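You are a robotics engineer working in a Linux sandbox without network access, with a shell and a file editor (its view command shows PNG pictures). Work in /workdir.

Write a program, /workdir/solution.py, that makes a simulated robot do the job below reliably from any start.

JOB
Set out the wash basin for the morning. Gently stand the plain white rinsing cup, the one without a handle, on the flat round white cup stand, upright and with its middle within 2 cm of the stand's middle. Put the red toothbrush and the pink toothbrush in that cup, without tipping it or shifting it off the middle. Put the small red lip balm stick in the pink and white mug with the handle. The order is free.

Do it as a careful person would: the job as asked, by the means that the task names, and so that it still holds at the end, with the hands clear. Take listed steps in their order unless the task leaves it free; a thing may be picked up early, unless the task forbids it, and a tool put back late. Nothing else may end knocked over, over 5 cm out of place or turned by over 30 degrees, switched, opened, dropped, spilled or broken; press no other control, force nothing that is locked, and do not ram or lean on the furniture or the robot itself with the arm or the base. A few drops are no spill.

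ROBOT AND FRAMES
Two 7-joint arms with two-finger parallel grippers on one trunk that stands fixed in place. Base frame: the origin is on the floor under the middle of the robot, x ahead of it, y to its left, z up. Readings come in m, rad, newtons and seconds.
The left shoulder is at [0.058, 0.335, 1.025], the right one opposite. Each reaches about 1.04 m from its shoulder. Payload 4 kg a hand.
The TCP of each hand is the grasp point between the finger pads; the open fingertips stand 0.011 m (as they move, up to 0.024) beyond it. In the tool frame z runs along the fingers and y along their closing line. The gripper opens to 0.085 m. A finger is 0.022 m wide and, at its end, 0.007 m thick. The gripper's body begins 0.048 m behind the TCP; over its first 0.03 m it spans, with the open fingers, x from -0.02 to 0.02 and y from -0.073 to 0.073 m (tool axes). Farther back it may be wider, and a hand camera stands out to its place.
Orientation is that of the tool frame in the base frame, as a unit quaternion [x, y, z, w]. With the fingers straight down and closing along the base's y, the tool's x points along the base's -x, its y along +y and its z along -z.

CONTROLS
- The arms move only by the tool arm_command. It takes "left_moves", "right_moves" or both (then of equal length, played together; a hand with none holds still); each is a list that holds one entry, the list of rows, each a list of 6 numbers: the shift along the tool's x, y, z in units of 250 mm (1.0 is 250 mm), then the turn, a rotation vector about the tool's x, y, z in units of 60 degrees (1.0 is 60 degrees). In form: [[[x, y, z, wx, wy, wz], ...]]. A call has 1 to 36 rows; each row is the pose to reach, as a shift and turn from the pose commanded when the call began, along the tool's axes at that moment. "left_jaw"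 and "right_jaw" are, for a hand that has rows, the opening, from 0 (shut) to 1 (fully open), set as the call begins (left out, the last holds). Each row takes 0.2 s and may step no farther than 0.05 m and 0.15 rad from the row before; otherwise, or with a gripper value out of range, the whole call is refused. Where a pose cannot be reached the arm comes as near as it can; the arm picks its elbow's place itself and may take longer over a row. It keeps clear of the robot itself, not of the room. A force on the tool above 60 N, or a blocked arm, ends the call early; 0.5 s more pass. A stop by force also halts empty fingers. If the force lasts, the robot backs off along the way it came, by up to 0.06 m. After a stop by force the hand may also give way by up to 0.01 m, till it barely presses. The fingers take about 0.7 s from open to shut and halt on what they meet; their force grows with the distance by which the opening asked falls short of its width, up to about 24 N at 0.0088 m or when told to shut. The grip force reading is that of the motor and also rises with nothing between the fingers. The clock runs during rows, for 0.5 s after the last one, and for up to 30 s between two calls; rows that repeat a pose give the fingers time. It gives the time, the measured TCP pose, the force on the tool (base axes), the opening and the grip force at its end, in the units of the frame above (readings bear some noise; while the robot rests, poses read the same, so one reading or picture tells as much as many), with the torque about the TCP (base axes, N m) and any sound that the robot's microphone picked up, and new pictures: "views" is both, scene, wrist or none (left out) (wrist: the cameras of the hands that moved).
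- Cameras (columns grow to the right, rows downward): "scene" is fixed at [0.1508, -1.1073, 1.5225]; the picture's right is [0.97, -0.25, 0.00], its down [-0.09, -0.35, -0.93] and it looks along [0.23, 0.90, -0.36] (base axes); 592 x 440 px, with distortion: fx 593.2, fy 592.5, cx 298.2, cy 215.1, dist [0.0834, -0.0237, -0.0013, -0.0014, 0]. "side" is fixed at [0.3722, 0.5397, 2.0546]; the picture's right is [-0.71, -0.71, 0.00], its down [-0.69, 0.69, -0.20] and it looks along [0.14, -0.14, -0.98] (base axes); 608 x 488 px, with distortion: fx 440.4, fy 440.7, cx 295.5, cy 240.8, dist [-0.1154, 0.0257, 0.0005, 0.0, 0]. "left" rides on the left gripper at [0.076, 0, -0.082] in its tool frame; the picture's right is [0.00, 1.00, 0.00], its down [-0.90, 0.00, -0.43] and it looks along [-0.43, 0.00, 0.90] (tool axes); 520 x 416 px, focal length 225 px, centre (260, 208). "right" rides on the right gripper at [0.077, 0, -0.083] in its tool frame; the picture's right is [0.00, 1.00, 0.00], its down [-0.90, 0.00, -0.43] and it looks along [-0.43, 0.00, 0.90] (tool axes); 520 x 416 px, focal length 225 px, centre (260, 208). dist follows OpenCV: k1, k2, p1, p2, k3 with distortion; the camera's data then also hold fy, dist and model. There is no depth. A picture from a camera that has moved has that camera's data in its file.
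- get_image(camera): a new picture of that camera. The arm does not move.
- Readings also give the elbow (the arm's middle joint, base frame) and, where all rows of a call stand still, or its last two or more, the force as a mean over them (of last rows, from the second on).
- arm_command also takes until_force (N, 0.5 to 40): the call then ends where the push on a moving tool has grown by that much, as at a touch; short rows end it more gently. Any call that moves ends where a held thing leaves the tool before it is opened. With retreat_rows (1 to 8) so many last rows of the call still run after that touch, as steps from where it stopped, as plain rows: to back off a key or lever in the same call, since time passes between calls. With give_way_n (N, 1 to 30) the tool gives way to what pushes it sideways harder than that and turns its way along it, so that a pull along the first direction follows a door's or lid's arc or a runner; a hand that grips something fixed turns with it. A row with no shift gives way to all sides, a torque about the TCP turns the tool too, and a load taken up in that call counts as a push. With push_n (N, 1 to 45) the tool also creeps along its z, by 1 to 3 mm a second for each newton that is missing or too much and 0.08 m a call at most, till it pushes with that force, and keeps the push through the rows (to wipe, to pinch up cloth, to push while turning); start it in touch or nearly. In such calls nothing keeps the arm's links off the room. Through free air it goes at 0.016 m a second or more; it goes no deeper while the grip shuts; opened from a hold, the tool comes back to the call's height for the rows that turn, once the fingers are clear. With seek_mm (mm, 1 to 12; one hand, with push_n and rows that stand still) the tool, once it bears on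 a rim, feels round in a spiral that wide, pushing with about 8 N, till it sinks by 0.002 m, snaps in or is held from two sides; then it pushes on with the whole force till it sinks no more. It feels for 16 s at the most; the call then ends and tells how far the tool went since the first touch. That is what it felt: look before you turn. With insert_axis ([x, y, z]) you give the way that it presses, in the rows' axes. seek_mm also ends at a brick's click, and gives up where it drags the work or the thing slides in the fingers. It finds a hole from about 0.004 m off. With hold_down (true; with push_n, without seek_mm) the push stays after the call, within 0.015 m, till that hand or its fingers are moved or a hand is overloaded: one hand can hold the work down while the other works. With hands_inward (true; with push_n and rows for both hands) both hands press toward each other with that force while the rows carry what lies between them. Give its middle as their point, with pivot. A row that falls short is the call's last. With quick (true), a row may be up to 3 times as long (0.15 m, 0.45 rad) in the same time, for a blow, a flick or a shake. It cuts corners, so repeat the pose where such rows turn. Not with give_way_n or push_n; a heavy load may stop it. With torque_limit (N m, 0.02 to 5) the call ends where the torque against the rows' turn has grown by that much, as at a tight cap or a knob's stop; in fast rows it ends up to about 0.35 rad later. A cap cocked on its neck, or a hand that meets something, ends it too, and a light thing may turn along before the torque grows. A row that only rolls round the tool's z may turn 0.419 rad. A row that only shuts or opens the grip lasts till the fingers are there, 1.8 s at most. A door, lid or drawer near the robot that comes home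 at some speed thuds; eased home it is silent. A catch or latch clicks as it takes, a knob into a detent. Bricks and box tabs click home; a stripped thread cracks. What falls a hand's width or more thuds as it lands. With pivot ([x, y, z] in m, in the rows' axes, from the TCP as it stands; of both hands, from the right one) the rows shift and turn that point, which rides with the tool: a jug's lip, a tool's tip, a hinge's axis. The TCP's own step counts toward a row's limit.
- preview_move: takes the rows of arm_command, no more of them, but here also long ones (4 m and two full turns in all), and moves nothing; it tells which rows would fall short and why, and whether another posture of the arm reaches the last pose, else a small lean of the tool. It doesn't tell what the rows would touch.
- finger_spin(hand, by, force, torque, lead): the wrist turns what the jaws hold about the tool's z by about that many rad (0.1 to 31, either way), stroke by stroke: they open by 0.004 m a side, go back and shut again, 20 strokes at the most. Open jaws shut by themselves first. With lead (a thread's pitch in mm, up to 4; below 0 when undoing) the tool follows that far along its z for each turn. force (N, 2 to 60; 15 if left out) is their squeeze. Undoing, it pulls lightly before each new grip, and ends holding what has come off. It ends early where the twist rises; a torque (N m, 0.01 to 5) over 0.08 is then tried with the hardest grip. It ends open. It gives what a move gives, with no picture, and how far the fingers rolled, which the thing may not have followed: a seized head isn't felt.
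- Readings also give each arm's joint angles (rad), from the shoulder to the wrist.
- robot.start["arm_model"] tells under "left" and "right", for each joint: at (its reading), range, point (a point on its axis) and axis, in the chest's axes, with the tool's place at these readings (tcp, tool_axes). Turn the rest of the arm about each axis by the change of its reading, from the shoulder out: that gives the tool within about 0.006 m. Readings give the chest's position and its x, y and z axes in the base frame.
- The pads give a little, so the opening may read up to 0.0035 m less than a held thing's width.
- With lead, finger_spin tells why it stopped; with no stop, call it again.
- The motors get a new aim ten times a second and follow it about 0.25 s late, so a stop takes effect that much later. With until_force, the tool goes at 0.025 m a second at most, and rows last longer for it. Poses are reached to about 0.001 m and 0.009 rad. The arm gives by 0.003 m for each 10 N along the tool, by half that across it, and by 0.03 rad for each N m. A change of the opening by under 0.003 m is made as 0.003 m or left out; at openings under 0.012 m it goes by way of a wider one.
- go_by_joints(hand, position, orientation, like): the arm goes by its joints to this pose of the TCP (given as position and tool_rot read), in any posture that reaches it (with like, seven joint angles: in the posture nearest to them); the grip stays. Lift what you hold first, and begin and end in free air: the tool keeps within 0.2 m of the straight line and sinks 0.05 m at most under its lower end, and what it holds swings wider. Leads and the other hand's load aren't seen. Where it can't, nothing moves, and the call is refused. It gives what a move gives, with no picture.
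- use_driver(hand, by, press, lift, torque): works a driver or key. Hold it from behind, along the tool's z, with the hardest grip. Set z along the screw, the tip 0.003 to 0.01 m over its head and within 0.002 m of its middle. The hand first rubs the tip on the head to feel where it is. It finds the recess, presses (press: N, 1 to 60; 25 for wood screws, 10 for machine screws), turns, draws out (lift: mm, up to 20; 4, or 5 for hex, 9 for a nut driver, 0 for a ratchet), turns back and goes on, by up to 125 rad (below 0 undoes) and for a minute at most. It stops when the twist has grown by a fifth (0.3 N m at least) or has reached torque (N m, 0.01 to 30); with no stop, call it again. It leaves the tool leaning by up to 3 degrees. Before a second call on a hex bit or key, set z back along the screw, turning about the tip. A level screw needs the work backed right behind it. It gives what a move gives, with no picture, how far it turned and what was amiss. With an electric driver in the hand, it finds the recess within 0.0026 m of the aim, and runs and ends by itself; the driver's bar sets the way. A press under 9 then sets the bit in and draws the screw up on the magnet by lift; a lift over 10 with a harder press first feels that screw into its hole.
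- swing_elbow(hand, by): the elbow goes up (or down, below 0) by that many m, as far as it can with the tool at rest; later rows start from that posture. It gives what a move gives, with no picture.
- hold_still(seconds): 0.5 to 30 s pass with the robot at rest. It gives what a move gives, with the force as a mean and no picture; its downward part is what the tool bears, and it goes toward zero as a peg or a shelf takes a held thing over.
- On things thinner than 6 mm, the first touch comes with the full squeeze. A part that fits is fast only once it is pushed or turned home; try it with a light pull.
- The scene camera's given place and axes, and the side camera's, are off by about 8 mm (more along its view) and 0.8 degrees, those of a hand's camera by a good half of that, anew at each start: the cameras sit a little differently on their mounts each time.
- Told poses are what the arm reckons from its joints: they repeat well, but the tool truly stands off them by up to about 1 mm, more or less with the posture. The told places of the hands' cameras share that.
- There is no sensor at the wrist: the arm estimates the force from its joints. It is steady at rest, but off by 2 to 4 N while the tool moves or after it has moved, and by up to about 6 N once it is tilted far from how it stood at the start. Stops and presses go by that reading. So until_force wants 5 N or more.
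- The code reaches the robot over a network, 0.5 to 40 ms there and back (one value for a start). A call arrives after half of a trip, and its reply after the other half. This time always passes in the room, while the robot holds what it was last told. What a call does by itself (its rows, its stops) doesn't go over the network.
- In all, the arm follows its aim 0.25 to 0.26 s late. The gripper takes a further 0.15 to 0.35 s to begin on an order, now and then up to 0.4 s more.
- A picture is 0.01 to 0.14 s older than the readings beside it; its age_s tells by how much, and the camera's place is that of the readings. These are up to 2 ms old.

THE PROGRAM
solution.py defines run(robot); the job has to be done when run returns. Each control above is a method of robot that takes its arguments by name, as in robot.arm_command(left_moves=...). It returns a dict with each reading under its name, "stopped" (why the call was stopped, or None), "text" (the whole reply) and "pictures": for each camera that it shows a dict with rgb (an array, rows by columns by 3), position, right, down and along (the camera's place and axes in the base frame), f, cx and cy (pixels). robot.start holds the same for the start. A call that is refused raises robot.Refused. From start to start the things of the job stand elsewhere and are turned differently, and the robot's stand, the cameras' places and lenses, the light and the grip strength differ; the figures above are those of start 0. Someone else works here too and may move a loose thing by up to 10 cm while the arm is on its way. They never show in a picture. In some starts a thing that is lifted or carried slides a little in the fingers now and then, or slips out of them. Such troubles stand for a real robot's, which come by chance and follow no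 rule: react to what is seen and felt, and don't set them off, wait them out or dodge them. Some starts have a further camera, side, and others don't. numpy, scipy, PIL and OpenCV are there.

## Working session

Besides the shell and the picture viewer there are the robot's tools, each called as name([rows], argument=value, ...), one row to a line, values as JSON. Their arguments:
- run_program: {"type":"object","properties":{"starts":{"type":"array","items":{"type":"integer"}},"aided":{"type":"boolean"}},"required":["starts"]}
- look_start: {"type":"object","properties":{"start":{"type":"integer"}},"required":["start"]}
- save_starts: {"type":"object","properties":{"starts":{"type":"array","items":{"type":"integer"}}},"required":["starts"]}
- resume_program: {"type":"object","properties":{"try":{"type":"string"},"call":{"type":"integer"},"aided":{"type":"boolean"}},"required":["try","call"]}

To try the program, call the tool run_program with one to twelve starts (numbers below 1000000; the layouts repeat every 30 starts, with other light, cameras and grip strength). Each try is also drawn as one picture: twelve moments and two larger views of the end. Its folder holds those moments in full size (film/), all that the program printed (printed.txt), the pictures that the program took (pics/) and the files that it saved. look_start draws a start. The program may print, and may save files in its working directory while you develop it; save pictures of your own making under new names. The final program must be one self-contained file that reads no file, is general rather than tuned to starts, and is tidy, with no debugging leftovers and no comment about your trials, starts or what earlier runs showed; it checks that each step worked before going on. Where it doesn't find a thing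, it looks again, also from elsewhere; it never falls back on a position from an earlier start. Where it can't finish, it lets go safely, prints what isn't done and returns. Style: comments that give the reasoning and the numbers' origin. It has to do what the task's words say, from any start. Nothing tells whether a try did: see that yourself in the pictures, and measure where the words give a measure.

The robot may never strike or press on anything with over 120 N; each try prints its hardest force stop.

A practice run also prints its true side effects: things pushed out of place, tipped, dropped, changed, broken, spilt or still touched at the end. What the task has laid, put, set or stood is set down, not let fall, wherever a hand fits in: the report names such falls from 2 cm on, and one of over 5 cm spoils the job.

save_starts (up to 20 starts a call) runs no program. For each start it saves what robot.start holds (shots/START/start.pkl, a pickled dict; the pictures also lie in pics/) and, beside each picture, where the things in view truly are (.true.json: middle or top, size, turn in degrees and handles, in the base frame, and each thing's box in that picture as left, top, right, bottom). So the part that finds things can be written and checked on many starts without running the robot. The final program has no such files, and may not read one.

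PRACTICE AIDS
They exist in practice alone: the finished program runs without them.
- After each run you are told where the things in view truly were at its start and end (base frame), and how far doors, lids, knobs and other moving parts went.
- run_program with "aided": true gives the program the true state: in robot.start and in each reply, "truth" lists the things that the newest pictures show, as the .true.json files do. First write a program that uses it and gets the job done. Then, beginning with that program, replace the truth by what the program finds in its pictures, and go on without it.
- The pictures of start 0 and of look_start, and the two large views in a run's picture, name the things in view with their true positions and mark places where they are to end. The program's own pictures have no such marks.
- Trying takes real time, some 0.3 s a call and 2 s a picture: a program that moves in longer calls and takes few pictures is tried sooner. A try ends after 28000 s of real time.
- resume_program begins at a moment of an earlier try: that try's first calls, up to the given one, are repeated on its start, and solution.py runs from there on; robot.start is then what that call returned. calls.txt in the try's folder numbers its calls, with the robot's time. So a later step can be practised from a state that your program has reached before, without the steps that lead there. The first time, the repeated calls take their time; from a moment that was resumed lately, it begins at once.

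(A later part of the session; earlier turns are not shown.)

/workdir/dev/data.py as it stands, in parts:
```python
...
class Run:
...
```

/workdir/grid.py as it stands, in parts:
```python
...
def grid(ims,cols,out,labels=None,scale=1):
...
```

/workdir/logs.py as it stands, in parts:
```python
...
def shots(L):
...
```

```bash
cd /workdir && cat src/c_see.py
```

```text
# ---------------------------------------------------------------- pictures
# Things are found by fitting their outlines to the pictures. An outline is an array (..., n, 2, 3)
# of short strokes, each from its first point to its second with the brighter side on its left.

def sample(image, pixels):
    """The picture's values between its pixels; zero outside it."""
    flat = np.clip(pixels, -9, 9999).astype(np.float32).reshape(-1, 2)
    padded = np.pad(flat, ((0, 1024 - len(flat) % 1024), (0, 0))).reshape(-1, 1024, 2)    # remap wants a picture
    values = cv2.remap(image, padded, None, cv2.INTER_LINEAR)
    return values.reshape(-1, *image.shape[2:])[:len(flat)].reshape(pixels.shape[:-1] + image.shape[2:])


class View:
    """A picture, and the pose of its camera (x right, y down, z along the view)."""

    def __init__(self, picture, pose):
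        self.picture, self.pose = picture, pose
        self.rgb = picture['rgb'].astype(np.float32)
        # Ratios of brightness don't depend on the light. Blue is taken because the floor, the
        # trim and the red things all lack it, and so stand out against the white basin.
        self.light = np.log(self.rgb[..., 2] + 12)
        self.clear = np.ones(self.light.shape, np.float32)      # 0 where the gripper is in the way
        self.slopes = {}

    def project(self, points):
        picture = self.picture
        local = (points - self.pose[:3, 3]) @ self.pose[:3, :3]
        flat = local[..., :2] / np.maximum(local[..., 2:], 1e-4)
        if 'dist' in picture:       # the tangential terms are under half a pixel
            square = np.minimum(np.sum(flat ** 2, axis=-1, keepdims=True), 1)
            flat = flat * (1 + picture['dist'][0] * square + picture['dist'][1] * square ** 2)
        return flat * (picture['f'], picture.get('fy', picture['f'])) + (picture['cx'] - 0.5, picture['cy'] - 0.5)

    def rays(self, pixels):
        picture = self.picture
        flat = (pixels + 0.5 - (picture['cx'], picture['cy'])) / picture['f']
        return unit(np.c_[flat, np.ones(len(flat))]) @ self.pose[:3, :3].T

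    def tinted(self, kind):
        """The same view with the kind's colour for brightness, from 0 to 1."""
        # The room is grey on the whole, which gives the white balance. Against green, red plastic
        # then has 0.7 to 1.5 more red (as a logarithm), pink 0.3 to 0.5 more red and 0.15 more blue.
        rgb = cv2.GaussianBlur(self.rgb, (0, 0), 0.6)
        red, green, blue = np.log(rgb * 120 / np.median(rgb[self.clear > 0], axis=0) + 20).transpose(2, 0, 1)
        redder, bluer = red - green, blue - green
        if kind in (RED, BALM):
            tint = (redder - 0.42) / 0.3
        else:
            tint = (np.minimum(redder, 4 * bluer - 0.6 * redder) - 0.08) / 0.28 * (ndimage.maximum_filter(redder, 5) < 0.9)
        view = copy.copy(self)
        view.light, view.slopes = np.clip(tint, 0, 1).astype(np.float32), {}
        return view

    def cover(self, centres, radii):
        """Marks what lies behind the gripper, given as balls, as unseen."""
        depths = (centres - self.pose[:3, 3]) @ self.pose[:3, 2]
        for pixel, radius, depth in zip(self.project(centres), radii, depths):
            if depth > radius + 0.02:
                cv2.circle(self.clear, pixel.round().astype(int).tolist(), int(self.picture['f'] * radius / depth) + 3, 0, -1)
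        black = (self.rgb.max(-1) < 40) & (ndimage.distance_transform_edt(self.clear) < 30)     # between the balls
        self.clear[ndimage.distance_transform_edt(~black) < 4] = 0

    def slope(self, pixels, blur):
        """The rise in brightness, scaled so that a sharp edge gives its height at any blur."""
        if blur not in self.slopes:
            rises = [ndimage.gaussian_filter(self.light, blur, order) for order in ((0, 1), (1, 0))]
            self.slopes[blur] = np.dstack(rises) * np.float32(2.5 * np.hypot(blur, 1))
        return sample(self.slopes[blur], pixels)

    def strokes(self, outline):
        """Each stroke's middle in the picture, and the direction to its brighter side."""
        ends = self.project(outline)
        along = unit(ends[..., 1, :] - ends[..., 0, :])
        return ends.mean(-2), np.stack([along[..., 1], -along[..., 0]], -1)

    def support(self, outline, blur, either_way=False):
        """For each stroke how well an edge bears it out, from -1 to 1, and whether it is in view."""
        pixels, normals = self.strokes(outline)
        slope, seen = self.slope(pixels, blur), sample(self.clear, pixels)
        across = np.sum(slope * normals, axis=-1)
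        askew = np.abs(slope[..., 0] * normals[..., 1] - slope[..., 1] * normals[..., 0])
        return seen * ((np.abs(across) - askew) if either_way else (across - 0.5 * askew)) / (np.hypot(across, askew) + 0.06), seen      # grain makes about 0.02

    def snap(self, pixels, normals, reach):
        """How far along each normal the strongest edge lies, within so many pixels, and a weight for it."""
        offsets = np.arange(-reach, reach + 0.1, 0.2)
        line = pixels[:, None] + offsets[:, None] * normals[:, None]
        rise = np.sum(self.slope(line, 0.8) * normals[:, None], axis=-1) * sample(self.clear, line)
        best, height = rise.argmax(1), np.maximum(rise.max(1), 0)
        return offsets[best], height / (height + 0.06) * (best > 0) * (best < len(offsets) - 1)


def strokes_along(points, count=1):
    """The outline of a line through points (..., n, 3), with so many strokes from each to the next."""
    points = np.asarray(points, float)
    cuts = np.linspace(points[..., :-1, :], points[..., 1:, :], count + 1, axis=-2)
    return np.stack([cuts[..., :-1, :], cuts[..., 1:, :]], axis=-2).reshape(points.shape[:-2] + (-1, 2, 3))


def circle(middle, axis, radius, count):
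    """The outline of a bright disc seen from along its axis; of a dark one for a radius below zero."""
    spokes = level(np.linspace(0, 360, count + 1) * np.sign(np.mean(radius))) @ np.swapaxes(turn_between(UP, axis), -1, -2)
    return strokes_along(np.asarray(middle)[..., None, :] + radius * spokes)


def carry_outline(pose, outline):
    return carry(pose, outline.reshape(-1, 3)).reshape(pose.shape[:-2] + outline.shape)


def evidence(outline_of, guesses, views, blur, either_way=False):
    """For each guess the support summed over its strokes, and the number of strokes in view."""
    parts = [sum(np.sum(view.support(outline_of(part, view), blur, either_way), axis=-1) for view in views)
             for part in np.array_split(guesses, len(guesses) // 2000 + 1)]
    return np.concatenate(parts, axis=1)


def refine(outline_of, guess, spread, views, reaches):
    """Draws an outline to the edges near it; the spread tells how far each number may be off."""
    count, change = len(guess), np.zeros(len(guess))        # in units of the spread
    for reach in reaches:
        trials, found = guess + spread * (change + np.eye(count + 1, count, -1) / 100), []
        for view in views:
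            pixels, normals = view.strokes(outline_of(trials, view))
            effects = 100 * np.sum((pixels[1:] - pixels[0]) * normals[0], axis=-1)
            found.append([*effects, *view.snap(pixels[0], normals[0], reach)])
        *effects, offsets, weights = np.hstack(found)
        effects, step = np.where(weights > 0, effects, 0), np.zeros(count)
        for _ in range(6):      # least squares, with ever less weight on edges that don't agree
            trust = effects * weights ** 2 / (1 + (3 * (offsets - step @ effects) / reach) ** 2)
            step = np.linalg.solve(trust @ effects.T + np.eye(count), trust @ offsets - change)
        change += step
    return guess + spread * change


def best_fit(outline_of, guesses, spread, views, blur, either_way=False):
    """Refines the most promising guesses. Gives the best, and its mean support from -1 to 1."""
    promise, fits = evidence(outline_of, guesses, views, blur, either_way)[0], []
    for _ in range(4):
        guess = guesses[np.argmax(promise)]
        promise[np.all(np.abs(guesses - guess) < spread, axis=1)] = -np.inf
        fits.append(refine(outline_of, guess, spread, views, (2 * blur, 2 * blur, blur + 1, 2)))
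    support, seen = evidence(outline_of, np.array(fits), views, 0.8)
    best = np.argmax(support)
    return fits[best], support[best] / max(seen[best], 30)


# ---------------------------------------------------------------- the hand camera's mount

# The mount as the robot tells it, in the tool's axes; truly it is off by up to 10 mm and 0.7 degrees.
TOLD_MOUNT = make_pose((0.077, 0, -0.0833), turn((0, -0.4450, 0)) @ turn((0, 0, np.pi / 2)))

# Straight edges of the open gripper's right half, dark against the room, measured from many mounts.
GRIPPER_EDGES = np.array([
    [(8.2, 44.7, 10.1), (8.3, 50.3, 10.3)], [(-8.3, 44.1, 12.4), (6.5, 44.0, 12.0)],         # fingertip
    [(-13.1, 44.0, -26.3), (-13.3, 44.2, 1.3)], [(6.1, 56.8, -1.2), (6.1, 56.9, -20.5)],     # pad, finger's back
    [(5.4, 63.0, -31.2), (5.5, 67.9, -33.1)], [(11.1, 75.4, -39.6), (10.8, 74.4, -50.5)],    # links
    [(7.9, 9.9, -48.5), (8.1, 16.0, -48.6)], [(8.6, 1.0, -50.8), (8.5, 8.2, -48.8)],         # palm plate
    [(29.5, 18.1, -62.4), (24.0, 21.3, -59.2)]]) / 1000                                      # palm


def mount_error(pictures):
    """How the camera truly sits against its told pose, from where its own open gripper shows."""
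    # The gripper stays dark in all pictures, so the brightest of each pixel sets it off best.
    view = View({**pictures[0], 'rgb': np.max([picture['rgb'] for picture in pictures], axis=0)}, np.eye(4))
    edges = strokes_along(np.concatenate([GRIPPER_EDGES, GRIPPER_EDGES[:, ::-1] * (1, -1, 1)]), 6)

    def error(values):
        return make_pose(values[..., :3], turn(values[..., 3:]))

    def outline_of(values, view):
        return carry_outline(np.linalg.inv(TOLD_MOUNT @ error(values)), edges.reshape(-1, 2, 3))
    shifts = np.arange(-0.016, 0.017, 0.002)
    guesses = np.column_stack(combinations(shifts, shifts, shifts, 0, 0, 0))
    return error(best_fit(outline_of, guesses, np.repeat([0.004, 0.006], 3), [view], 3)[0])


# ---------------------------------------------------------------- finding the basin

def on_splashback(y, up):
    """Points on the splashback, so far up its slope."""
    return np.stack(np.broadcast_arrays(0.25 + 0.5 * np.array(up), y, COUNTER + 0.866 * np.array(up)), -1)


def basin_outline():
    """The basin's own edges and marks, measured in many pictures laid over each other."""
    across, leaning = np.linspace(0.5, -0.4, 10), (-0.866, 0, 0.5)
    stain = [(0.07, 0.07), (0.07, -0.023), (0.016, -0.088), (-0.057, 0.004), (-0.014, 0.07), (0.07, 0.07)]
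    return np.concatenate([
        strokes_along(np.c_[front_edge(across) - 0.001, across + 0.001, np.full(10, 0.787)], 3),
        strokes_along([(0.24, 0.499, COUNTER), (-0.11, 0.499, COUNTER)], 10),               # left edge
        strokes_along([(-0.07, -0.489, 0.793), (0.2, -0.489, 0.793)], 10),                  # seam with the wall
        strokes_along(on_splashback((-0.48, 0.48), 0.189), 16),                             # top of the splashback
        strokes_along(on_splashback((-0.37, -0.317, -0.317), (0.169, 0.169, 0.1)), 4),      # label
        circle((0.292, 0.365, 0.884), leaning, -0.02, 6),                                   # hooks
        circle((0.292, 0.263, 0.884), leaning, -0.02, 6),
        circle((0.104, -0.004, 0.657), UP, 0.0195, 6),                                      # plug
        strokes_along(np.c_[stain, np.full(6, BOWL_FLOOR)], 3)])


def flat_pose(values):
    """The pose for x, y and a turn about z."""
    return make_pose(values * (1, 1, 0), turn(values * UP))


def locate_basin(views, hand_views):
    """The basin's pose in the frame of the views, anywhere within the arms' reach, and how sure it is."""
    edges = basin_outline()

    def outline_of(values, view):
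        return carry_outline(flat_pose(values), edges)
    guesses = np.column_stack(combinations(np.arange(0.4, 1, 0.03), np.arange(-0.7, 0.7, 0.03), np.radians(np.arange(-75, 76, 5))))
    likely = guesses[np.argsort(-evidence(outline_of, guesses, views, 8)[0])[:40]]
    nearby = np.column_stack(combinations(*np.outer((0.01, 0.01, 0.025), (-1, 0, 1))))
    values, support = best_fit(outline_of, (likely[:, None] + nearby).reshape(-1, 3), np.array([0.025, 0.025, 0.06]), hand_views, 3)
    return flat_pose(values), support


# ---------------------------------------------------------------- finding the things

def thing_outline(kind):
    """In axes with the origin at the thing's top, z along it and x towards the camera."""
    radius, length = kind.top_radius, kind.length

    def sides(*stations, count):
        right = np.array([(0, half_width, -depth) for depth, half_width in stations])
        return np.concatenate([strokes_along(right[::-1], count), strokes_along(right * (1, -1, 1), count)])

    def across(x, depth, half_width, count):        # bright above; below, for a half width under zero
        return strokes_along([(x, -half_width, -depth), (x, half_width, -depth)], count)
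    if kind in (RED, PINK):
        # The top end and the neck: bristles and thumb rest are white, and the foot is mostly hidden.
        return np.concatenate([across(-0.002, 0.001, -0.003, 5), sides((0.035, 0.0022), (0.09, 0.004), count=12)])
    rim = circle((0, 0, 0), UP, radius, 20 if kind is BALM else 36)
    if kind is BALM:
        # The white cap is 22 mm long; the red body is dark in blue light.
        return np.concatenate([rim, sides((0, radius), (0.02, radius), count=3), across(radius, 0.022, 0.005, 6),
                               sides((0.024, -radius), (length, -radius), count=6),
                               across(radius, length, -0.005, 4)])
    if kind is STAND:
        return rim
    inside = circle((0, 0, 0), UP, 0.003 - radius, 36)      # the shade within shows behind the rim's near half
    return np.concatenate([rim, inside[inside[:, :, 0].sum(1) > 0]])


def outline_maker(kind):
    """The outline for values that hold the middle of the thing's top and its axis."""
    strokes = thing_outline(kind)

    def outline_of(values, view):
        top, axis = values[..., :3], unit(values[..., 3:])
        right = unit(np.cross(axis, view.pose[:3, 3] - top))
        return carry_outline(make_pose(top, np.stack([np.cross(right, axis), right, axis], -1)), strokes)
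    return outline_of


def fit_thing(kind, views, tops, axes, spread):
    """The thing at or near one of these guesses, and its support."""
    views = [view.tinted(kind) if kind in (RED, PINK) else view for view in views]
    guesses = np.concatenate(np.broadcast_arrays(tops, axes), axis=-1)
    values, support = best_fit(outline_maker(kind), guesses, np.array(spread), views, 2, either_way=kind in (CUP, MUG))
    axis = unit(values[3:])
    return Thing(kind, values[:3] - kind.length * axis, axis), support


LOOSE = (0.015, 0.015, 0.015, 0.4, 0.4, 0.4)        # for several views
SLIDING = (0.012, 0.012, 1e-5, 1e-4, 1e-4, 1e-4)    # one view tells height and tilt poorly, so they are kept


def level_grid(reach, step):
    offsets = np.column_stack(combinations(*[np.arange(-reach, reach + step / 2, step)] * 2, 0))
    return offsets[np.linalg.norm(offsets, axis=1) <= reach]


def coloured_points(kind, views, around):
    """Points over the basin that have the kind's colour in every view that shows them, and in two at least."""
    views, points = [view.tinted(kind) for view in views], []
    for view in views:
        pixels = np.argwhere(view.light * view.clear > 0.6)[:, ::-1]
        rays = view.rays(pixels[::len(pixels) // 400 + 1])
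        points.append(view.pose[:3, 3] + (np.arange(0.08, 0.65, 0.002)[:, None, None] * rays).reshape(-1, 3))
    points = np.vstack(points)
    points = points[on_basin(points, -0.08) & (points[:, 2] > surface_height(points) - 0.01) & (points[:, 2] < 1.02)]
    points = points[np.linalg.norm((points - around)[:, :2], axis=1) < 0.3]
    seen, coloured = np.sum([sample(np.dstack([view.clear, view.light * view.clear]), view.project(points)) > 0.5
                             for view in views], axis=0).T
    return points[(coloured >= 2) & (coloured >= 0.7 * seen)]


def search(kind, views, around):
    """The thing in any likely pose within 0.3 m of a place, and its support."""
    tops, axes = np.zeros((2, 0, 3))
    if kind not in (RED, PINK):
        tops = around + level_grid(0.3, 0.004)
        tops = tops[on_basin(tops)]
        tops[:, 2] = surface_height(tops) + kind.length + 0.006 * (kind is CUP)     # between counter and stand
        axes = np.tile(UP, (len(tops), 1))
    points = coloured_points(kind, views, around) if kind in (RED, PINK, BALM) else []
    if len(points) > 10:
        chance = np.random.default_rng(0)
        first, second = points[chance.integers(len(points), size=(2, 5000))]
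        along = unit(chance.normal(size=first.shape) if kind is BALM else first - second)
        ends = first + 0.04 * along * (kind is BALM)        # the balm is red only below its cap
        head_up = along[:, 2] > -0.6
        tops, axes = np.vstack([tops, ends[head_up]]), np.vstack([axes, along[head_up]])
    return fit_thing(kind, views, tops, axes, LOOSE) if len(tops) else (None, 0.0)


def find_again(thing, views):
    """The thing within 15 mm of where it was, and its support."""
    return fit_thing(thing.kind, views, thing.top + level_grid(0.015, 0.002), thing.axis, SLIDING)
```

```bash
cd /workdir && cat src/d_job.py; cat dev/aided.py dev/rec.py
```

```text
# ---------------------------------------------------------------- choosing grasps and places

STANDOFF = 0.09         # from here the hand camera sees all of a thing, clear of the fingers
ENOUGH = 0.014          # more clearance than this is worth nothing to a plan


def least_gap(poses, balls, shapes):
    """The least clearance over each row of poses (n, m, 4, 4)."""
    return clearance(carry(poses, balls[:, :3]), balls[:, 3], shapes).min(1)


def way_in(poses):
    """Poses along the last stretch to a grasp, or the first stretch away from a place."""
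    return between(poses, backed(poses, STANDOFF), np.linspace(0, 1, 7))


def merit(hand, gaps, ways):
    """Clearance up to what is enough, less the arm's strain and any needless sideways approach."""
    ahead = unit((ways[:, 0, :3, 3] - hand.shoulder) * (1, 1, 0))
    askew = np.abs(np.sum(ahead * ways[:, 0, :3, 1], axis=-1))
    return np.minimum(gaps, ENOUGH) - hand.strain(ways).max(1) - 0.001 * askew


def grasp_options(thing):
    """Tool poses that take a thing across its axis, and the openings to come with."""
    kind = thing.kind
    if kind is CUP:
        # Round the body just under the rim: the cup widens upward, so it hangs safely there.
        height, depth, pitches, openings = kind.length - 0.022, 0.0, (45, 35, 55, 25), (FULL_OPENING,)
    elif kind is BALM:
        # By the cap, so that the fingers can follow it into the mug.
        height, depth, pitches, openings = kind.length - 0.012, 0.008, (55, 45, 65, 35), (0.05, 0.034)
    else:
        # By the neck, under the 25 mm head and near the fingertips, which then stay over the cup's rim.
        height, depth, pitches, openings = kind.length - 0.039, 0.010, (28, 20, 38, 48), (0.04, 0.024)
    heading, pitch = combinations(np.arange(-180, 180, 5), pitches)
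    poses = backed(make_pose(thing.at(height), turn_between(UP, thing.axis) @ aim(heading, pitch)), depth)
    return poses, 0.00005 * np.abs(pitch - pitches[0]), openings


class Job:
    def __init__(self, robot):
        self.body = Body(robot)
        self.hands = {name: Hand(self.body, name) for name in ('left', 'right')}
        self.eyes = Eyes(self.body, self.hands)
        self.things = {}        # where each kind was seen last
        self.holders = []

    def shapes(self, *without):
        return ROOM + self.holders + [thing.shape() for kind, thing in self.things.items() if kind not in without]

    def hand_for(self, place):
        return min(self.hands.values(), key=lambda hand: np.linalg.norm(hand.shoulder - place))

    def travel(self, hand, goal, load=None, opening=None, onward=()):
        """Through free air to a pose, with the thing in hand (given in the tool's axes) if there is one."""
        balls, shapes = hand_balls(hand.opening), self.shapes(load.kind if load else None)
        if load:
            balls = np.vstack([balls, load.balls()])
        shapes += [shape for other in self.hands.values() if other is not hand for shape in other.shapes()]
        shapes.append(rod(*carry(self.body.base, [(0, 0, 0), (0, 0, 1.2)]), 0.1))      # the robot's trunk
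        stopped = hand.travel(goal, balls, shapes, load is not None, onward)
        print('  travel', goal[:3, 3].round(3), 'miss', (hand.pose - goal)[:3, 3].round(4), hand.read('joint angles'), stopped or '')
        if stopped:
            raise Setback(stopped)
        if opening is not None and abs(opening - hand.opening) > 0.004:
            hand.grip(opening)

    def view_pose(self, hand, target, heading, pitch, distance):
        """A clear pose, near the one asked for, from which the fingers point at the target."""
        aside, down, back = combinations(np.arange(-30, 31, 10), np.arange(-20, 21, 10), (0, 0.04, -0.04))
        poses = backed(make_pose(target, aim(heading + aside, pitch + down)), (distance + back)[:, None])
        gaps = least_gap(poses[:, None], hand_balls(FULL_OPENING), self.shapes())
        worth = (np.minimum(gaps, 0.035) - hand.strain(poses)
                 - 0.0002 * np.abs(aside) - 0.00015 * np.abs(down) - 0.05 * np.abs(back))
        return poses[np.argmax(worth)]

    def park(self, hand):
        """Puts the hand before its own shoulder, out of the other arm's way."""
        ahead, aside, _ = hand.read('position')
        if ahead > 0.55 or aside / hand.chain.points[1, 1] < 0.9:
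            hand.swivel = 0.0
            self.travel(hand, self.body.base @ make_pose(hand.chain.points[1] + (0.38, 0, 0.11), aim(0, 90)))

    def turn_to(self, place):
        """Readies the nearer hand over the bowl for work at this place.

        With the elbow up, the forearm slopes much as the fingers must, and the wrist goes through
        its straight pose, where it flips. So the elbow is swung out, to the side of the bowl.
        """
        hand = self.hand_for(place)
        for other in self.hands.values():
            if other is not hand:
                self.park(other)
        hand.swivel = np.radians(50) * np.sign(hand.shoulder[1]) * (place[1] * hand.shoulder[1] < -0.03)
        return hand

    def survey(self, hand, target, headings, pitch, kinds):
        views = []
        for heading in headings:
            self.travel(hand, self.view_pose(hand, target, heading, pitch, 0.24), opening=FULL_OPENING)
            views.append(self.eyes.look(hand))
        for kind in kinds:
            self.things[kind] = self.eyes.find(kind, views)

    def plan_grasp(self, hand, thing):
        poses, cost, openings = grasp_options(thing)
        keep = hand.strain(poses) < 0.04
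        poses, cost = poses[keep], cost[keep]
        ways = np.concatenate([way_in(poses), between(poses, shifted(poses, 0.06 * UP), [0.3, 0.6, 1])], axis=1)
        plans = []
        for rank, opening in enumerate(openings):
            balls = hand_balls(opening)
            gaps = least_gap(ways, balls, self.shapes(thing.kind))
            gaps[least_gap(ways[:, :7], balls, [thing.shape()]) < 0.002] = -1
            worth = merit(hand, gaps, ways) - cost - 0.002 * rank
            best = np.argmax(worth)
            plans.append((worth[best], gaps[best], poses[best], opening))
        worth, gap, pose, opening = max(plans, key=lambda plan: plan[0])
        print(f'  grasp {thing.kind.name}: worth {worth:.4f} gap {gap:.4f} heading {heading_of(pose[:3, 2]):.0f} pitch {np.degrees(np.arcsin(-pose[2, 2])):.0f} opening {opening}')
        if worth < -0.003:
            raise Setback(f'no room to take the {thing.kind.name}')
        return pose, opening

    def pick(self, hand, kind):
        """Takes the thing, looking again on the way in. Gives the thing in the tool's axes."""
        for _ in range(4):
            thing = self.things[kind]
            grasp, opening = self.plan_grasp(hand, thing)
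            self.travel(hand, backed(grasp, STANDOFF), opening=max(opening, 0.05), onward=[grasp, shifted(grasp, 0.07 * UP)])
            seen = self.things[kind] = self.eyes.find(kind, [self.eyes.look(hand)], thing)
            if seen.apart(thing) > 0.005:
                continue
            grasp = shifted(grasp, seen.middle - thing.middle)
            hand.move([backed(grasp, 0.045)], Hand.LADEN, opening)
            if self.eyes.find(kind, [self.eyes.look(hand)], seen).apart(seen) > 0.005:
                hand.move([backed(grasp, STANDOFF)], Hand.LADEN)
                self.things[kind] = self.eyes.find(kind, [self.eyes.look(hand)], thing)
                continue
            stopped = hand.move([grasp], Hand.NEAR)
            hand.grip(0)
            print('  gripped', hand.opening, hand.read('gripper_force'), hand.read('force'), stopped)
            return seen.moved(np.linalg.inv(hand.pose))
        raise Setback(f'the {kind.name} does not stay in place')

    def place_options(self, load):
        """Tool poses with the load upright on its support, and with it as it is let go."""
        kind = load.kind
        upright = turn_between(load.axis, UP)
        if kind is CUP:
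            support = self.things[STAND].top
        else:
            vessel = self.things[MUG if kind is BALM else CUP]
            support = vessel.at(vessel.kind.floor)
        if kind in (CUP, BALM):
            spin = np.arange(0, 360, 5)
            feet, leans = np.tile(support, (len(spin), 1)), np.zeros((len(spin), 3))
        else:
            spin, side = combinations(np.arange(0, 360, 10), np.arange(0, 360, 20))
            feet, leans = support + 0.011 * level(side), np.radians(10) * level(side + 90)
        axes = turn(np.radians(spin)[:, None] * UP) @ upright
        leaned = turn(leans) @ axes
        return make_pose(feet - axes @ load.foot, axes), make_pose(feet - leaned @ load.foot, leaned)

    def plan_place(self, hand, load):
        kind = load.kind
        stood, final = self.place_options(load)
        keep = (hand.strain(stood) < 0.04) & (hand.strain(final) < 0.04)
        stood, final = stood[keep], final[keep]
        drop = 0.014 if kind is CUP else (MUG if kind is BALM else CUP).length + 0.01
        opening = FULL_OPENING if kind is CUP else hand.opening + 0.014
        down = np.concatenate([between(stood, shifted(stood, drop * UP), np.linspace(0, 1, 5)),
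                               between(stood, final, [0.5, 1])], axis=1)
        away = way_in(final)
        shapes = self.shapes(kind)
        gaps = np.minimum(least_gap(down, hand_balls(hand.opening), shapes), least_gap(away, hand_balls(opening), shapes))
        cost = 0
        if kind in (RED, PINK):
            others = [s for s in self.shapes(kind, CUP, STAND) if s is not basin_top]
            gaps = np.minimum(gaps, least_gap(down, load.balls(), others))
            lean = unit((final[:, :3, :3] @ load.axis) * (1, 1, 0))
            cost = 0.002 * (1 - np.sum(lean * unit((stood[:, :3, 3] - hand.shoulder) * (1, 1, 0)), axis=-1))
        worth = merit(hand, gaps, np.concatenate([away, down], axis=1)) - cost
        best = np.argmax(worth)
        print(f'  place {kind.name}: worth {worth[best]:.4f} gap {gaps[best]:.4f} heading {heading_of(stood[best, :3, 2]):.0f} lean {heading_of(final[best, :3, :3] @ load.axis):.0f}')
        return stood[best], final[best], drop, opening

    def transfer(self, hand, kind, target):
        load = self.pick(hand, kind)
        self.eyes.look(hand)
        self.eyes.report(hand, load)
        lift = {CUP: 0.026, BALM: 0.015}.get(kind, 0.068)
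        print('  lift', hand.move([shifted(hand.pose, lift * UP)], Hand.NEAR), hand.opening)
        self.eyes.look(hand)
        self.eyes.report(hand, load)
        stood, final, drop, opening = self.plan_place(hand, load)
        for _ in range(3):
            self.travel(hand, shifted(stood, drop * UP), load, onward=[stood, final, backed(final, STANDOFF)])
            before = self.things[target]
            self.things[target] = self.eyes.find(target, [self.eyes.look(hand)], before)
            self.eyes.report(hand, load)
            if self.things[target].apart(before) < 0.003:
                break
            stood, final, drop, opening = self.plan_place(hand, load)
        print('  down', hand.move([shifted(stood, 0.012 * UP)], Hand.NEAR))
        self.eyes.look(hand)
        self.eyes.report(hand, load)
        stopped = hand.move([shifted(stood, -0.005 * UP)], Hand.TOUCHING, until_force=5)
        print('  touch', stopped, (hand.pose - stood)[:3, 3].round(4), hand.read('force'))
        rise = (hand.pose - stood)[2, 3] + 0.001
        hand.move([shifted(stood, rise * UP), shifted(final, rise * UP)], Hand.NEAR)
        self.eyes.look(hand)
        self.eyes.report(hand, load)
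        hand.grip(opening)
        hand.move([backed(hand.pose, STANDOFF)], Hand.NEAR)
        self.things[kind] = self.eyes.find(kind, [self.eyes.look(hand)])
        print('  now', self.things[kind])

    def run(self):
        self.eyes.find_basin()
        right = np.array([0.03, -0.36, 0.86])
        hand = self.turn_to(right)
        self.survey(hand, right, (-30, -75, -55), 35, (CUP, STAND, RED, PINK))
        self.holders = [rod(self.things[kind].foot, self.things[kind].at(height), radius)
                        for kind, height, radius in ((RED, 0.022, 0.017), (PINK, 0.035, 0.02))]
        for kind, target in ((CUP, STAND), (RED, CUP), (PINK, CUP)):
            try:
                self.transfer(hand, kind, target)
            except Setback as why:
                print('SETBACK', why)
                hand.grip(0.04)
            self.survey(hand, right, (-35, -60), 35, (CUP, STAND, RED, PINK))
        left = np.array([0.07, 0.37, 0.82])
        hand = self.turn_to(left)
        self.survey(hand, left, (-10, 45, 15), 55, (MUG, BALM))
        try:
            self.transfer(hand, BALM, MUG)
        except Setback as why:
            print('SETBACK', why)
        self.survey(hand, left, (0, 30), 60, (MUG, BALM))


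def run(robot):
    Job(robot).run()


def true_things(reply):
    th=reply['truth']; return th['things'] if isinstance(th,dict) else th
def true_base(start):
    r=[x for x in true_things(start) if x['name']=='toothbrush' and x['size'][2]>0.17][0]
    R=turn(np.radians(r['yaw']-10)*UP)
    t=np.array(list(r['centre'][:2])+[0])-R@np.array([0.0805,-0.3555,0])
    return np.linalg.inv(make_pose(t,R))
class Eyes:
    def __init__(s,body,hands): s.body=body; s.raw={}; s.busy=None
    def find_basin(s): s.body.base=true_base(s.body.robot.start); s.take(s.body.robot.start)
    def take(s,reply):
        names={'rinsing cup':CUP,'cup stand':STAND,'lip balm stick':BALM,'gargling mug':MUG}
        for x in true_things(reply):
            k=names.get(x['name'])
            if x['name']=='toothbrush':
                c=carry(s.body.base,[x['centre']])[0]
                if max(x['size'])>0.17 and np.linalg.norm(c[:2]-(0.171,-0.43))>0.006: k=RED
                elif max(x['size'])<0.17 and np.linalg.norm(c[:2]-(0.143,-0.315))>0.006 and np.linalg.norm(c[:2]-(0.171,-0.43))>0.006: k=PINK
            if k:
                if k in s.raw and np.linalg.norm(np.subtract(x['centre'],s.raw[k]['centre']))>0.004 and k is not s.busy: print('  ** MOVED',k.name,s.raw[k]['centre'],'->',x,'clock',s.body.readings['clock'])
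                s.raw[k]=x
    def look(s,hand):
        r=s.body.robot.get_image(camera=hand.name); s.take(r); return r
    def find(s,kind,views,near=None):
        x=s.raw[kind]; c=np.array(x['centre']); ax=unit(np.array(x.get('up',x.get('axis',UP)),float))
        if kind is STAND: c=c-0.0095*level(x['yaw']+180)
        if kind is MUG: c=c-0.0125*level(x['yaw'])
        if x['tilt']>2:
            print('    tilted',x)
            if kind in (RED,PINK):
                d=unit((c-s.raw[CUP]['centre'])*(1,1,0)); a=np.radians(x['tilt']); ax=d*np.sin(a)+UP*np.cos(a)
        return Thing(kind,c-ax*kind.length/2,ax).moved(s.body.base)
    def report(s,hand,load):
        s.busy=load.kind; t=s.find(load.kind,None); e=load.moved(hand.pose)
        print('    in hand: middle off',(t.middle-e.middle).round(4),'tilt',s.raw[load.kind]['tilt'],round(e.tilt),'w',hand.opening,'clock',s.body.readings['clock'])


import pickle, time, traceback, sys
class Recorder:
    def __init__(s,robot): s.r=robot; s.start=robot.start; s.Refused=robot.Refused; s.log=[('start',{},robot.start)]
    def __getattr__(s,name):
        def call(**a):
            r=getattr(s.r,name)(**a); s.log.append((name,a,r))
            if r.get('stopped') and 'changed by as much' not in r['stopped']: print('   !! call',len(s.log)-1,r['stopped'])
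            for k in r:
                if 'sound' in k or 'heard' in k: print('   !! call',len(s.log)-1,k,r[k])
            return r
        return call
_run=run
def run(robot):
    rec=Recorder(robot); t=time.time(); c=time.process_time()
    so=sys.stdout; sys.stdout=open('debug.txt','w',buffering=1)
    try: _run(rec)
    except Exception: traceback.print_exc(file=sys.stdout); print('CRASH')
    finally:
        sys.stdout=so; print(''.join(l[:150].rstrip()+'\n' for l in open('debug.txt') if not l.startswith(' ') or '!!' in l or '**' in l)[-900:],end='')
        out=[]
        for n,a,r in rec.log:
            r=dict(r); r['pictures']={k:{**p,'rgb':cv2.imencode('.png',p['rgb'])[1]} for k,p in r.get('pictures',{}).items()}; out.append((n,a,r))
        pickle.dump(out,open('log.pkl','wb')); print('real s',round(time.time()-t),'cpu s',round(time.process_time()-c))
```

```bash
cd /workdir && cat dev/data.py dev/views.py dev/t_find.py dev/t_again.py dev/fake.py dev/t_reg.py; cat grid.py logs.py; ls runs; ls runs/008_start32; du -sh runs
```

```text
"logged pictures with true camera poses and true things, all in the basin frame"
import sys,os,pickle; sys.path.insert(0,'/workdir'); sys.path.insert(0,'/workdir/dev')
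import numpy as np,cv2,logs
from fake import S
np.set_printoptions(precision=4,suppress=True,linewidth=200)
MOUNTS=pickle.load(open('/workdir/mounts.pkl','rb'))
def cam(p): return S.make_pose(p['position'],S.Rotation.from_matrix(np.array([p['right'],p['down'],p['along']]).T).as_matrix())
def tool(rd,h): return S.make_pose(rd[h+'_position'],S.Rotation.from_quat(rd[h+'_tool_rot']).as_matrix())
def corr(m): return S.make_pose(m[:3],S.turn(m[3:]))
def things(truth,base):
    "kind -> (centre, raw) in basin frame"
    out={}
    if truth is None: return out
    names={'rinsing cup':S.CUP,'cup stand':S.STAND,'lip balm stick':S.BALM,'gargling mug':S.MUG}
    for x in (truth['things'] if isinstance(truth,dict) else truth):
        k=names.get(x['name']); c=np.array(x.get('centre',[0,0,0]),float)
        if x['name']=='toothbrush':
            q=S.carry(base,[c])[0]
            if np.linalg.norm(q[:2]-(0.171,-0.43))<0.008 or np.linalg.norm(q[:2]-(0.143,-0.315))<0.012: continue
            k=S.RED if max(x['size'])>0.17 else S.PINK
        if k is S.STAND: c=c-0.0095*S.level(x['yaw']+180)
        if k is S.MUG: c=c-0.0125*S.level(x['yaw'])
        if k: out[k]=(S.carry(base,[c])[0],x)
    return out
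class Run:
    def __init__(s,run):
        s.name=run.split('/')[-1]; s.L=logs.load(run); s.start=s.L[0][2]; s.base=S.true_base(s.start); s.path=run
        s.shots=[]
        for i,c,p,rd,t in logs.shots(s.L):
            m=MOUNTS.get((run,c))
            if m is None: continue
            s.shots.append(dict(i=i,hand=c,p=p,rd=rd,cam=s.base@cam(p)@corr(m),tool=s.base@tool(rd,c),w=rd[c+'_grip_width'],things=things(t,s.base)))
def pix(sh,P):
    q=S.carry(np.linalg.inv(sh['cam']),np.atleast_2d(P)); return q[:,:2]/q[:,2:]*225.1+(259.5,207.5)
def crop(sh,P,r,size=None):
    u,v=pix(sh,P)[0]; im=cv2.getRectSubPix(sh['p']['rgb'][...,::-1].copy(),(2*r,2*r),(float(u),float(v)))
    return cv2.resize(im,(size,size),interpolation=cv2.INTER_CUBIC) if size else im
FULL=[r for r in logs.runs('00[78]*') if not r.endswith('start2')]
from data import *
import common,grid
SV=pickle.load(open('/tmp/startmounts.pkl','rb'))
def view(p,pose,w=0.085):
    v=S.View(p,pose); return v
def wrist(p,B,m,w=0.085):
    v=S.View(p,B@cam(p)@m); T=v.pose@np.linalg.inv(S.TOLD_MOUNT@m); b=S.hand_balls(w); v.cover(S.carry(T,b[:,:3]),b[:,3]); return v
def start_views():
    for n in common.starts():
        st=common.load(n); st['truth']=common.truth(n); B=S.true_base(st)
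        for h in('left','right'): yield wrist(st['pictures'][h],B,SV[n,h])
def run_views(far=0.22):
    for run in FULL:
        R=Run(run)
        for s in R.shots:
            if s['w']>0.0845 and s['tool'][2,3]>0.95: yield wrist(s['p'],R.base,corr(MOUNTS[run,s['hand']]))
def draw(v,outline,im=None,col=(0,255,0),k=1):
    if im is None: im=cv2.resize(v.rgb[...,::-1].astype('u1'),None,fx=k,fy=k,interpolation=cv2.INTER_CUBIC)
    p,n=v.strokes(outline)
    for a,b in zip(p,n):
        if abs(a).max()<3000: a=(a+.5)*k-.5; cv2.line(im,tuple((a*16).astype(int)),tuple(((a+3*b)*16).astype(int)),col,1,cv2.LINE_AA,4)
    return im
import sys,time; sys.path.insert(0,'/workdir/dev')
from views import *
def mk(R):
    M={h:S.mount_error([R.start['pictures'][h]]+[s['p'] for s in R.shots if s['hand']==h][:3]) for h in('left','right')}
    return lambda s: wrist(s['p'],R.base,M[s['hand']],s['w'])
def show(t,tr,sup):
    if t is None: return 'none|'
    if tr is None: return 'no truth %s s%.2f|'%(t.middle.round(3),sup)
    return '%4.1f %4.1f %4.1f t%2.0f/%-2d s%.2f|'%(*((t.middle-tr[0])*1000),t.tilt,tr[1]['tilt'],sup)
RC,LC=np.array([0.03,-0.36,0]),np.array([0.07,0.37,0])
def groups(R):
    right=[s for s in R.shots if s['tool'][1,3]<0]; left=[s for s in R.shots if s['tool'][1,3]>0]
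    return right[:3],right[-2:],left[:3],left[-2:]
if __name__=='__main__':
  ims=[]
  for run in FULL:
    R=Run(run); V=mk(R); o=[]; t0=time.process_time(); g=groups(R)
    for gi,k in eval(sys.argv[1],S.__dict__):
        sv=g[gi]; vs=[V(s) for s in sv]; t,sup=S.search(k,vs,RC if gi<2 else LC); o.append(show(t,sv[-1]['things'].get(k),sup))
        if t:
            v=vs[-1]; im=draw(v,S.outline_maker(k)(np.r_[t.top,t.axis],v),k=2); u=v.project(t.middle)*2; ims.append(cv2.getRectSubPix(im,(190,260),tuple(map(float,u))))
    print(R.name[-2:],*o,round(time.process_time()-t0))
  grid.grid(ims[:32],8,'v/a.png')
import sys; sys.path.insert(0,'/workdir/dev')
from t_find import *
OFF={S.RED:(-0.0012,0.0036,0),S.PINK:(0.0033,0,0)}
def true(s,k): return S.Thing(k,s['things'][k][0]+OFF.get(k,0)-S.UP*k.length/2,S.UP)
if __name__=='__main__':
  rng=np.random.default_rng(0)
  for run in FULL:
    R=Run(run); V=mk(R); o=[]; first=[j for j,s in enumerate(R.shots) if j and (s['w']<0.02 or 0.066<s['w']<0.074) and not(R.shots[j-1]['w']<0.02 or 0.066<R.shots[j-1]['w']<0.074)]
    for j,k in zip(first,(S.CUP,S.RED,S.PINK,S.BALM)):
        for s in R.shots[j-2:j]:
            t=true(s,k); v=V(s); f,sup=S.find_again(S.Thing(k,t.foot+(0.004,-0.003,0),S.UP),[v]); e=(f.top-t.top)*1000; a=S.unit(s['tool'][:3,2]*(1,1,0))
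            bad=max(S.find_again(S.Thing(k,t.foot+rng.uniform(0.035,0.08)*S.level(rng.uniform(0,360)),S.UP),[v])[1] for _ in range(5))
            o.append('%4.1f %4.1f %.2f/%.2f|'%(e@a,e@s['tool'][:3,1],sup,bad))
    print(R.name[-2:],*o)
"""kinematic stand-in for the robot"""
import sys,pickle,json,io,contextlib,time,numpy as np
sys.path.insert(0,'/workdir')
import common
def load_src(extra=()):
    import glob,types
    m=types.ModuleType('sol'); sys.modules['sol']=m
    src=''.join(open(f).read() for f in sorted(glob.glob('/workdir/src/[a-z]_*.py'))+list(extra))
    open('/tmp/sol_dev.py','w').write(src)
    exec(compile(src,'/tmp/sol_dev.py','exec'),m.__dict__); return m
S=load_src(['/workdir/dev/aided.py'])
class Refused(Exception): pass
class Fake:
    Refused=Refused
    def __init__(s,n):
        s.start=common.load(n); s.start['truth']=common.truth(n)
        s.base=S.true_base(s.start); s.ch={h:S.Chain(s.start,h) for h in('left','right')}
        s.q={h:np.array(s.start[h+'_joint angles']) for h in s.ch}; s.w={h:0.085 for h in s.ch}; s.held={}; s.clock=0
        b=S.Body(s); b.base=s.base; e=S.Eyes(b,None); e.take(s.start)
        s.things={k:e.find(k,None) for k in (S.CUP,S.STAND,S.RED,S.PINK,S.BALM,S.MUG)}
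        s.nj=s.njl=0; s.minbend=9; s.minroom=9; s.sw=[]; s.mingap=9
    def pose(s,h): return s.ch[h].forward(s.q[h])[0]
    def read(s,stopped=None):
        r={'stopped':stopped,'clock':round(s.clock,1),'pictures':{}}
        for h in s.ch:
            p,pts,_=s.ch[h].forward(s.q[h])
            r.update({h+'_position':p[:3,3],h+'_tool_rot':S.Rotation.from_matrix(p[:3,:3]).as_quat(),h+'_grip_width':s.w[h],h+'_joint angles':s.q[h].round(3),h+'_elbow':pts[3],h+'_force':[0,0,0],h+'_gripper_force':20*(h in s.held)})
        return r
    def arm_command(s,until_force=None,**a):
        for h in s.ch:
            if h+'_moves' not in a: continue
            rows=np.array(a[h+'_moves'][0]); assert len(rows)<=36
            p0=s.pose(h)
            if h+'_jaw' in a:
                w=a[h+'_jaw']*0.085
                if h in s.held:
                    if w>s.w[h]: s.held.pop(h); s.w[h]=w
                else:
                    s.w[h]=w; P=s.base@p0
                    for k,t in s.things.items():
                        pts=t.at(np.linspace(0,k.length,40)); d=np.linalg.norm(pts-(P[:3,3]+0.006*P[:3,2]),axis=1).min()
                        if d<0.012 and w<2*k.top_radius-0.003: s.held[h]=t.moved(np.linalg.inv(P)); s.w[h]=2*k.top_radius-0.002
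            prev=np.eye(4)
            for i,row in enumerate(rows):
                d=S.make_pose(row[:3]*0.25,S.turn(row[3:]*np.radians(60))); st=np.linalg.inv(prev)@d; prev=d
                assert np.linalg.norm(st[:3,3])<=0.05 and np.linalg.norm(S.turn_of(st[:3,:3]))<=0.15
                q=s.ch[h].solve(p0@d,s.q[h]); s.clock+=0.2
                if q is None: return s.read('falls short')
                s.q[h]=q; s.minbend=min(s.minbend,q[5]); s.minroom=min(s.minroom,s.ch[h].room(q))
                P=s.base@s.pose(h); hb=S.hand_balls(s.w[h])
                s.mingap=min(s.mingap,S.clearance(S.carry(P,hb[:,:3]),hb[:,3],S.ROOM))
                if h in s.held:
                    t=s.things[s.held[h].kind]=s.held[h].moved(P)
                    floor=s.things[S.STAND].top[2] if t.kind is S.CUP else s.things[S.MUG if t.kind is S.BALM else S.CUP].foot[2]+0.005
                    if until_force and t.foot[2]<floor+0.0005: return s.read('the force on the tool changed by as much as was asked')
        s.clock+=0.5
        return s.read()
    def go_by_joints(s,hand,position,orientation,like):
        q=s.ch[hand].solve(S.make_pose(position,S.Rotation.from_quat(orientation).as_matrix()),np.array(like))
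        s.clock+=0.6+3*np.abs(q-s.q[hand]).max(); s.q[hand]=q; s.nj+=1
        if hand in s.held: s.things[s.held[hand].kind]=s.held[hand].moved(s.base@s.pose(hand)); s.njl+=1
        return s.read()
class FakeEyes:
    def __init__(s,body,hands): s.body=body; s.r=body.robot
    def find_basin(s): s.body.base=s.r.base
    def look(s,hand): return None
    def find(s,kind,views,near=None): return s.r.things[kind]
    def report(s,*a): pass
if __name__=='__main__':
    for n in map(int,sys.argv[2:]):
        f=Fake(n); E=S.Eyes; S.Eyes=FakeEyes; out=io.StringIO(); t=time.time()
        try:
            with contextlib.redirect_stdout(out): S.run(f)
        except S.Setback as e: out.write('SETBACK top %s\n'%e)
        S.Eyes=E
        L=out.getvalue().splitlines()
        print(n,'clock %.0f bend %.2f room %.2f gap %.3f cpu %.0f joints %d laden %d'%(f.clock,f.minbend,f.minroom,f.mingap,time.time()-t,f.nj,f.njl),[l for l in L if 'SETBACK' in l])
        for l in L:
            if sys.argv[1]=='2' or sys.argv[1]=='1' and ('grasp' in l or 'place' in l): print(l)
import sys,time; sys.path.insert(0,'/workdir/dev')
from views import *
I=np.eye(4)
def err(P,B): E=B@P; return np.r_[(S.carry(E,[(0.08,-0.36,0.85),(0.08,0.4,0.85)])-[(0.08,-0.36,0.85),(0.08,0.4,0.85)])[:,:2].ravel()*1000].round(1)
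def test(name,st,B,extra=None):
    t=time.process_time(); M={h:S.mount_error([st['pictures'][h]]) for h in('left','right')}
    hv=[wrist(st['pictures'][h],I,M[h]) for h in M]; ov=[S.View(p,cam(p)) for k,p in st['pictures'].items() if k not in M]
    P,sup=S.locate_basin(hv+ov*(sys.argv[1]=='1'),hv); o=[name,err(P,B),round(sup,2),round(time.process_time()-t,1)]
    if extra:
        V=hv+[wrist(s['p'],I,M[s['hand']]) for s in extra]; e=S.basin_outline()
        x=S.refine(lambda v:S.carry_outline(P@S.flat_pose(v),e),np.zeros(3),np.array([.01,.01,.02]),V,(6,3,2)); o.append(err(P@S.flat_pose(x),B))
    print(*o)
for n in common.starts()[::int(sys.argv[2])]:
    st=common.load(n); st['truth']=common.truth(n); test(n,st,S.true_base(st))
for run in FULL:
    R=Run(run); test(R.name[-7:],R.start,R.base,R.shots[:3])
import sys,cv2,numpy as np,os
def grid(ims,cols,out,labels=None,scale=1):
    ims=[cv2.resize(i,None,fx=scale,fy=scale,interpolation=cv2.INTER_CUBIC if scale>1 else cv2.INTER_AREA) if scale!=1 else i.copy() for i in ims]
    h=max(i.shape[0] for i in ims); w=max(i.shape[1] for i in ims); o=[]
    for k,i in enumerate(ims):
        c=np.zeros((h,w,3),np.uint8); c[:i.shape[0],:i.shape[1]]=i if i.ndim==3 else i[...,None]
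        if labels: cv2.putText(c,str(labels[k]),(4,14),0,0.45,(0,255,255),1)
        o.append(c)
    while len(o)%cols: o.append(o[0]*0)
    cv2.imwrite(out,np.vstack([np.hstack(o[i:i+cols]) for i in range(0,len(o),cols)]))
if __name__=='__main__':
    fs=sys.argv[3:]
    grid([cv2.imread(f) for f in fs],int(sys.argv[2]),sys.argv[1],[f.split('/')[-3][-12:]+'/'+os.path.basename(f) for f in fs])
import sys,pickle,glob,numpy as np,cv2
sys.path.insert(0,'/workdir/dev')
def runs(pat='*'): return sorted(f[:-8] for f in glob.glob(f'/workdir/runs/{pat}/log.pkl'))
def load(run):
    L=pickle.load(open(run+'/log.pkl','rb'))
    for n,a,r in L:
        for p in r.get('pictures',{}).values(): p['rgb']=cv2.imdecode(p['rgb'],1)
    return L
def shots(L):
    "(call index, camera, picture, readings, truth)"
    out=[]; rd=L[0][2]
    for i,(n,a,r) in enumerate(L):
        if 'left_position' in r: rd=r
        if n=='get_image':
            (c,p),=r['pictures'].items(); out.append((i,c,p,rd,r.get('truth')))
    return out
003_start1
004_start11
005_start1
006_start1
007_start10
007_start2
007_start3
007_start4
008_start32
008_start36
008_start37
008_start38
008_start39
008_start41
008_start44
008_start50
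calls.txt
debug.txt
film
film.png
log.pkl
pics
printed.txt
solution.py
445M	runs
```

View /workdir/start0/pics/000_side.png

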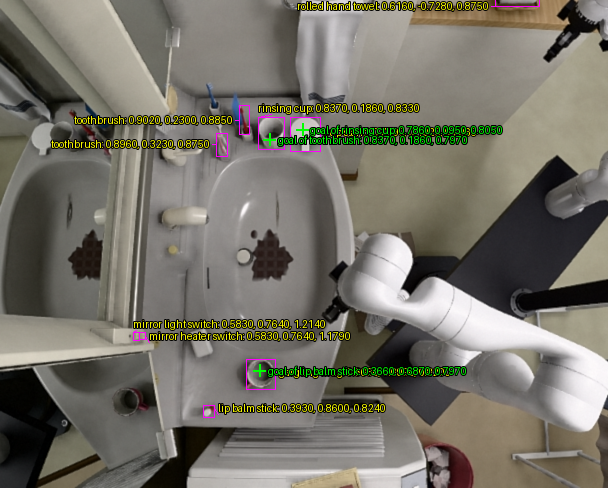

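```bash
cd /workdir && cat > /tmp/m.py <<'E'
import sys; sys.path.insert(0,'/workdir/dev')
from views import *
R=Run('/workdir/runs/008_start36')
print(len(R.shots),[(s['i'],round(s['w'],3)) for s in R.shots])
ims=[s['p']['rgb'][...,::-1] for s in R.shots]
grid.grid(ims[:24],6,'v/a.png',[s['i'] for s in R.shots],0.6)
grid.grid(ims[24:],6,'v/b.png',[s['i'] for s in R.shots[24:]],0.6)
E
python3 /tmp/m.py
```

```text
46 [(10, 0.085), (12, 0.085), (14, 0.085), (16, 0.085), (18, 0.085), (21, 0.071), (23, 0.071), (25, 0.071), (27, 0.071), (30, 0.071), (33, 0.085), (35, 0.085), (37, 0.085), (40, 0.05), (42, 0.04), (45, 0.013), (47, 0.013), (49, 0.013), (51, 0.013), (54, 0.013), (57, 0.028), (60, 0.085), (62, 0.085), (65, 0.05), (67, 0.04), (70, 0.016), (72, 0.016), (74, 0.016), (76, 0.016), (79, 0.015), (82, 0.03), (85, 0.085), (87, 0.085), (93, 0.085), (95, 0.085), (97, 0.085), (100, 0.05), (102, 0.05), (105, 0.017), (107, 0.017), (109, 0.017), (111, 0.017), (114, 0.017), (117, 0.031), (120, 0.085), (122, 0.085)]
```

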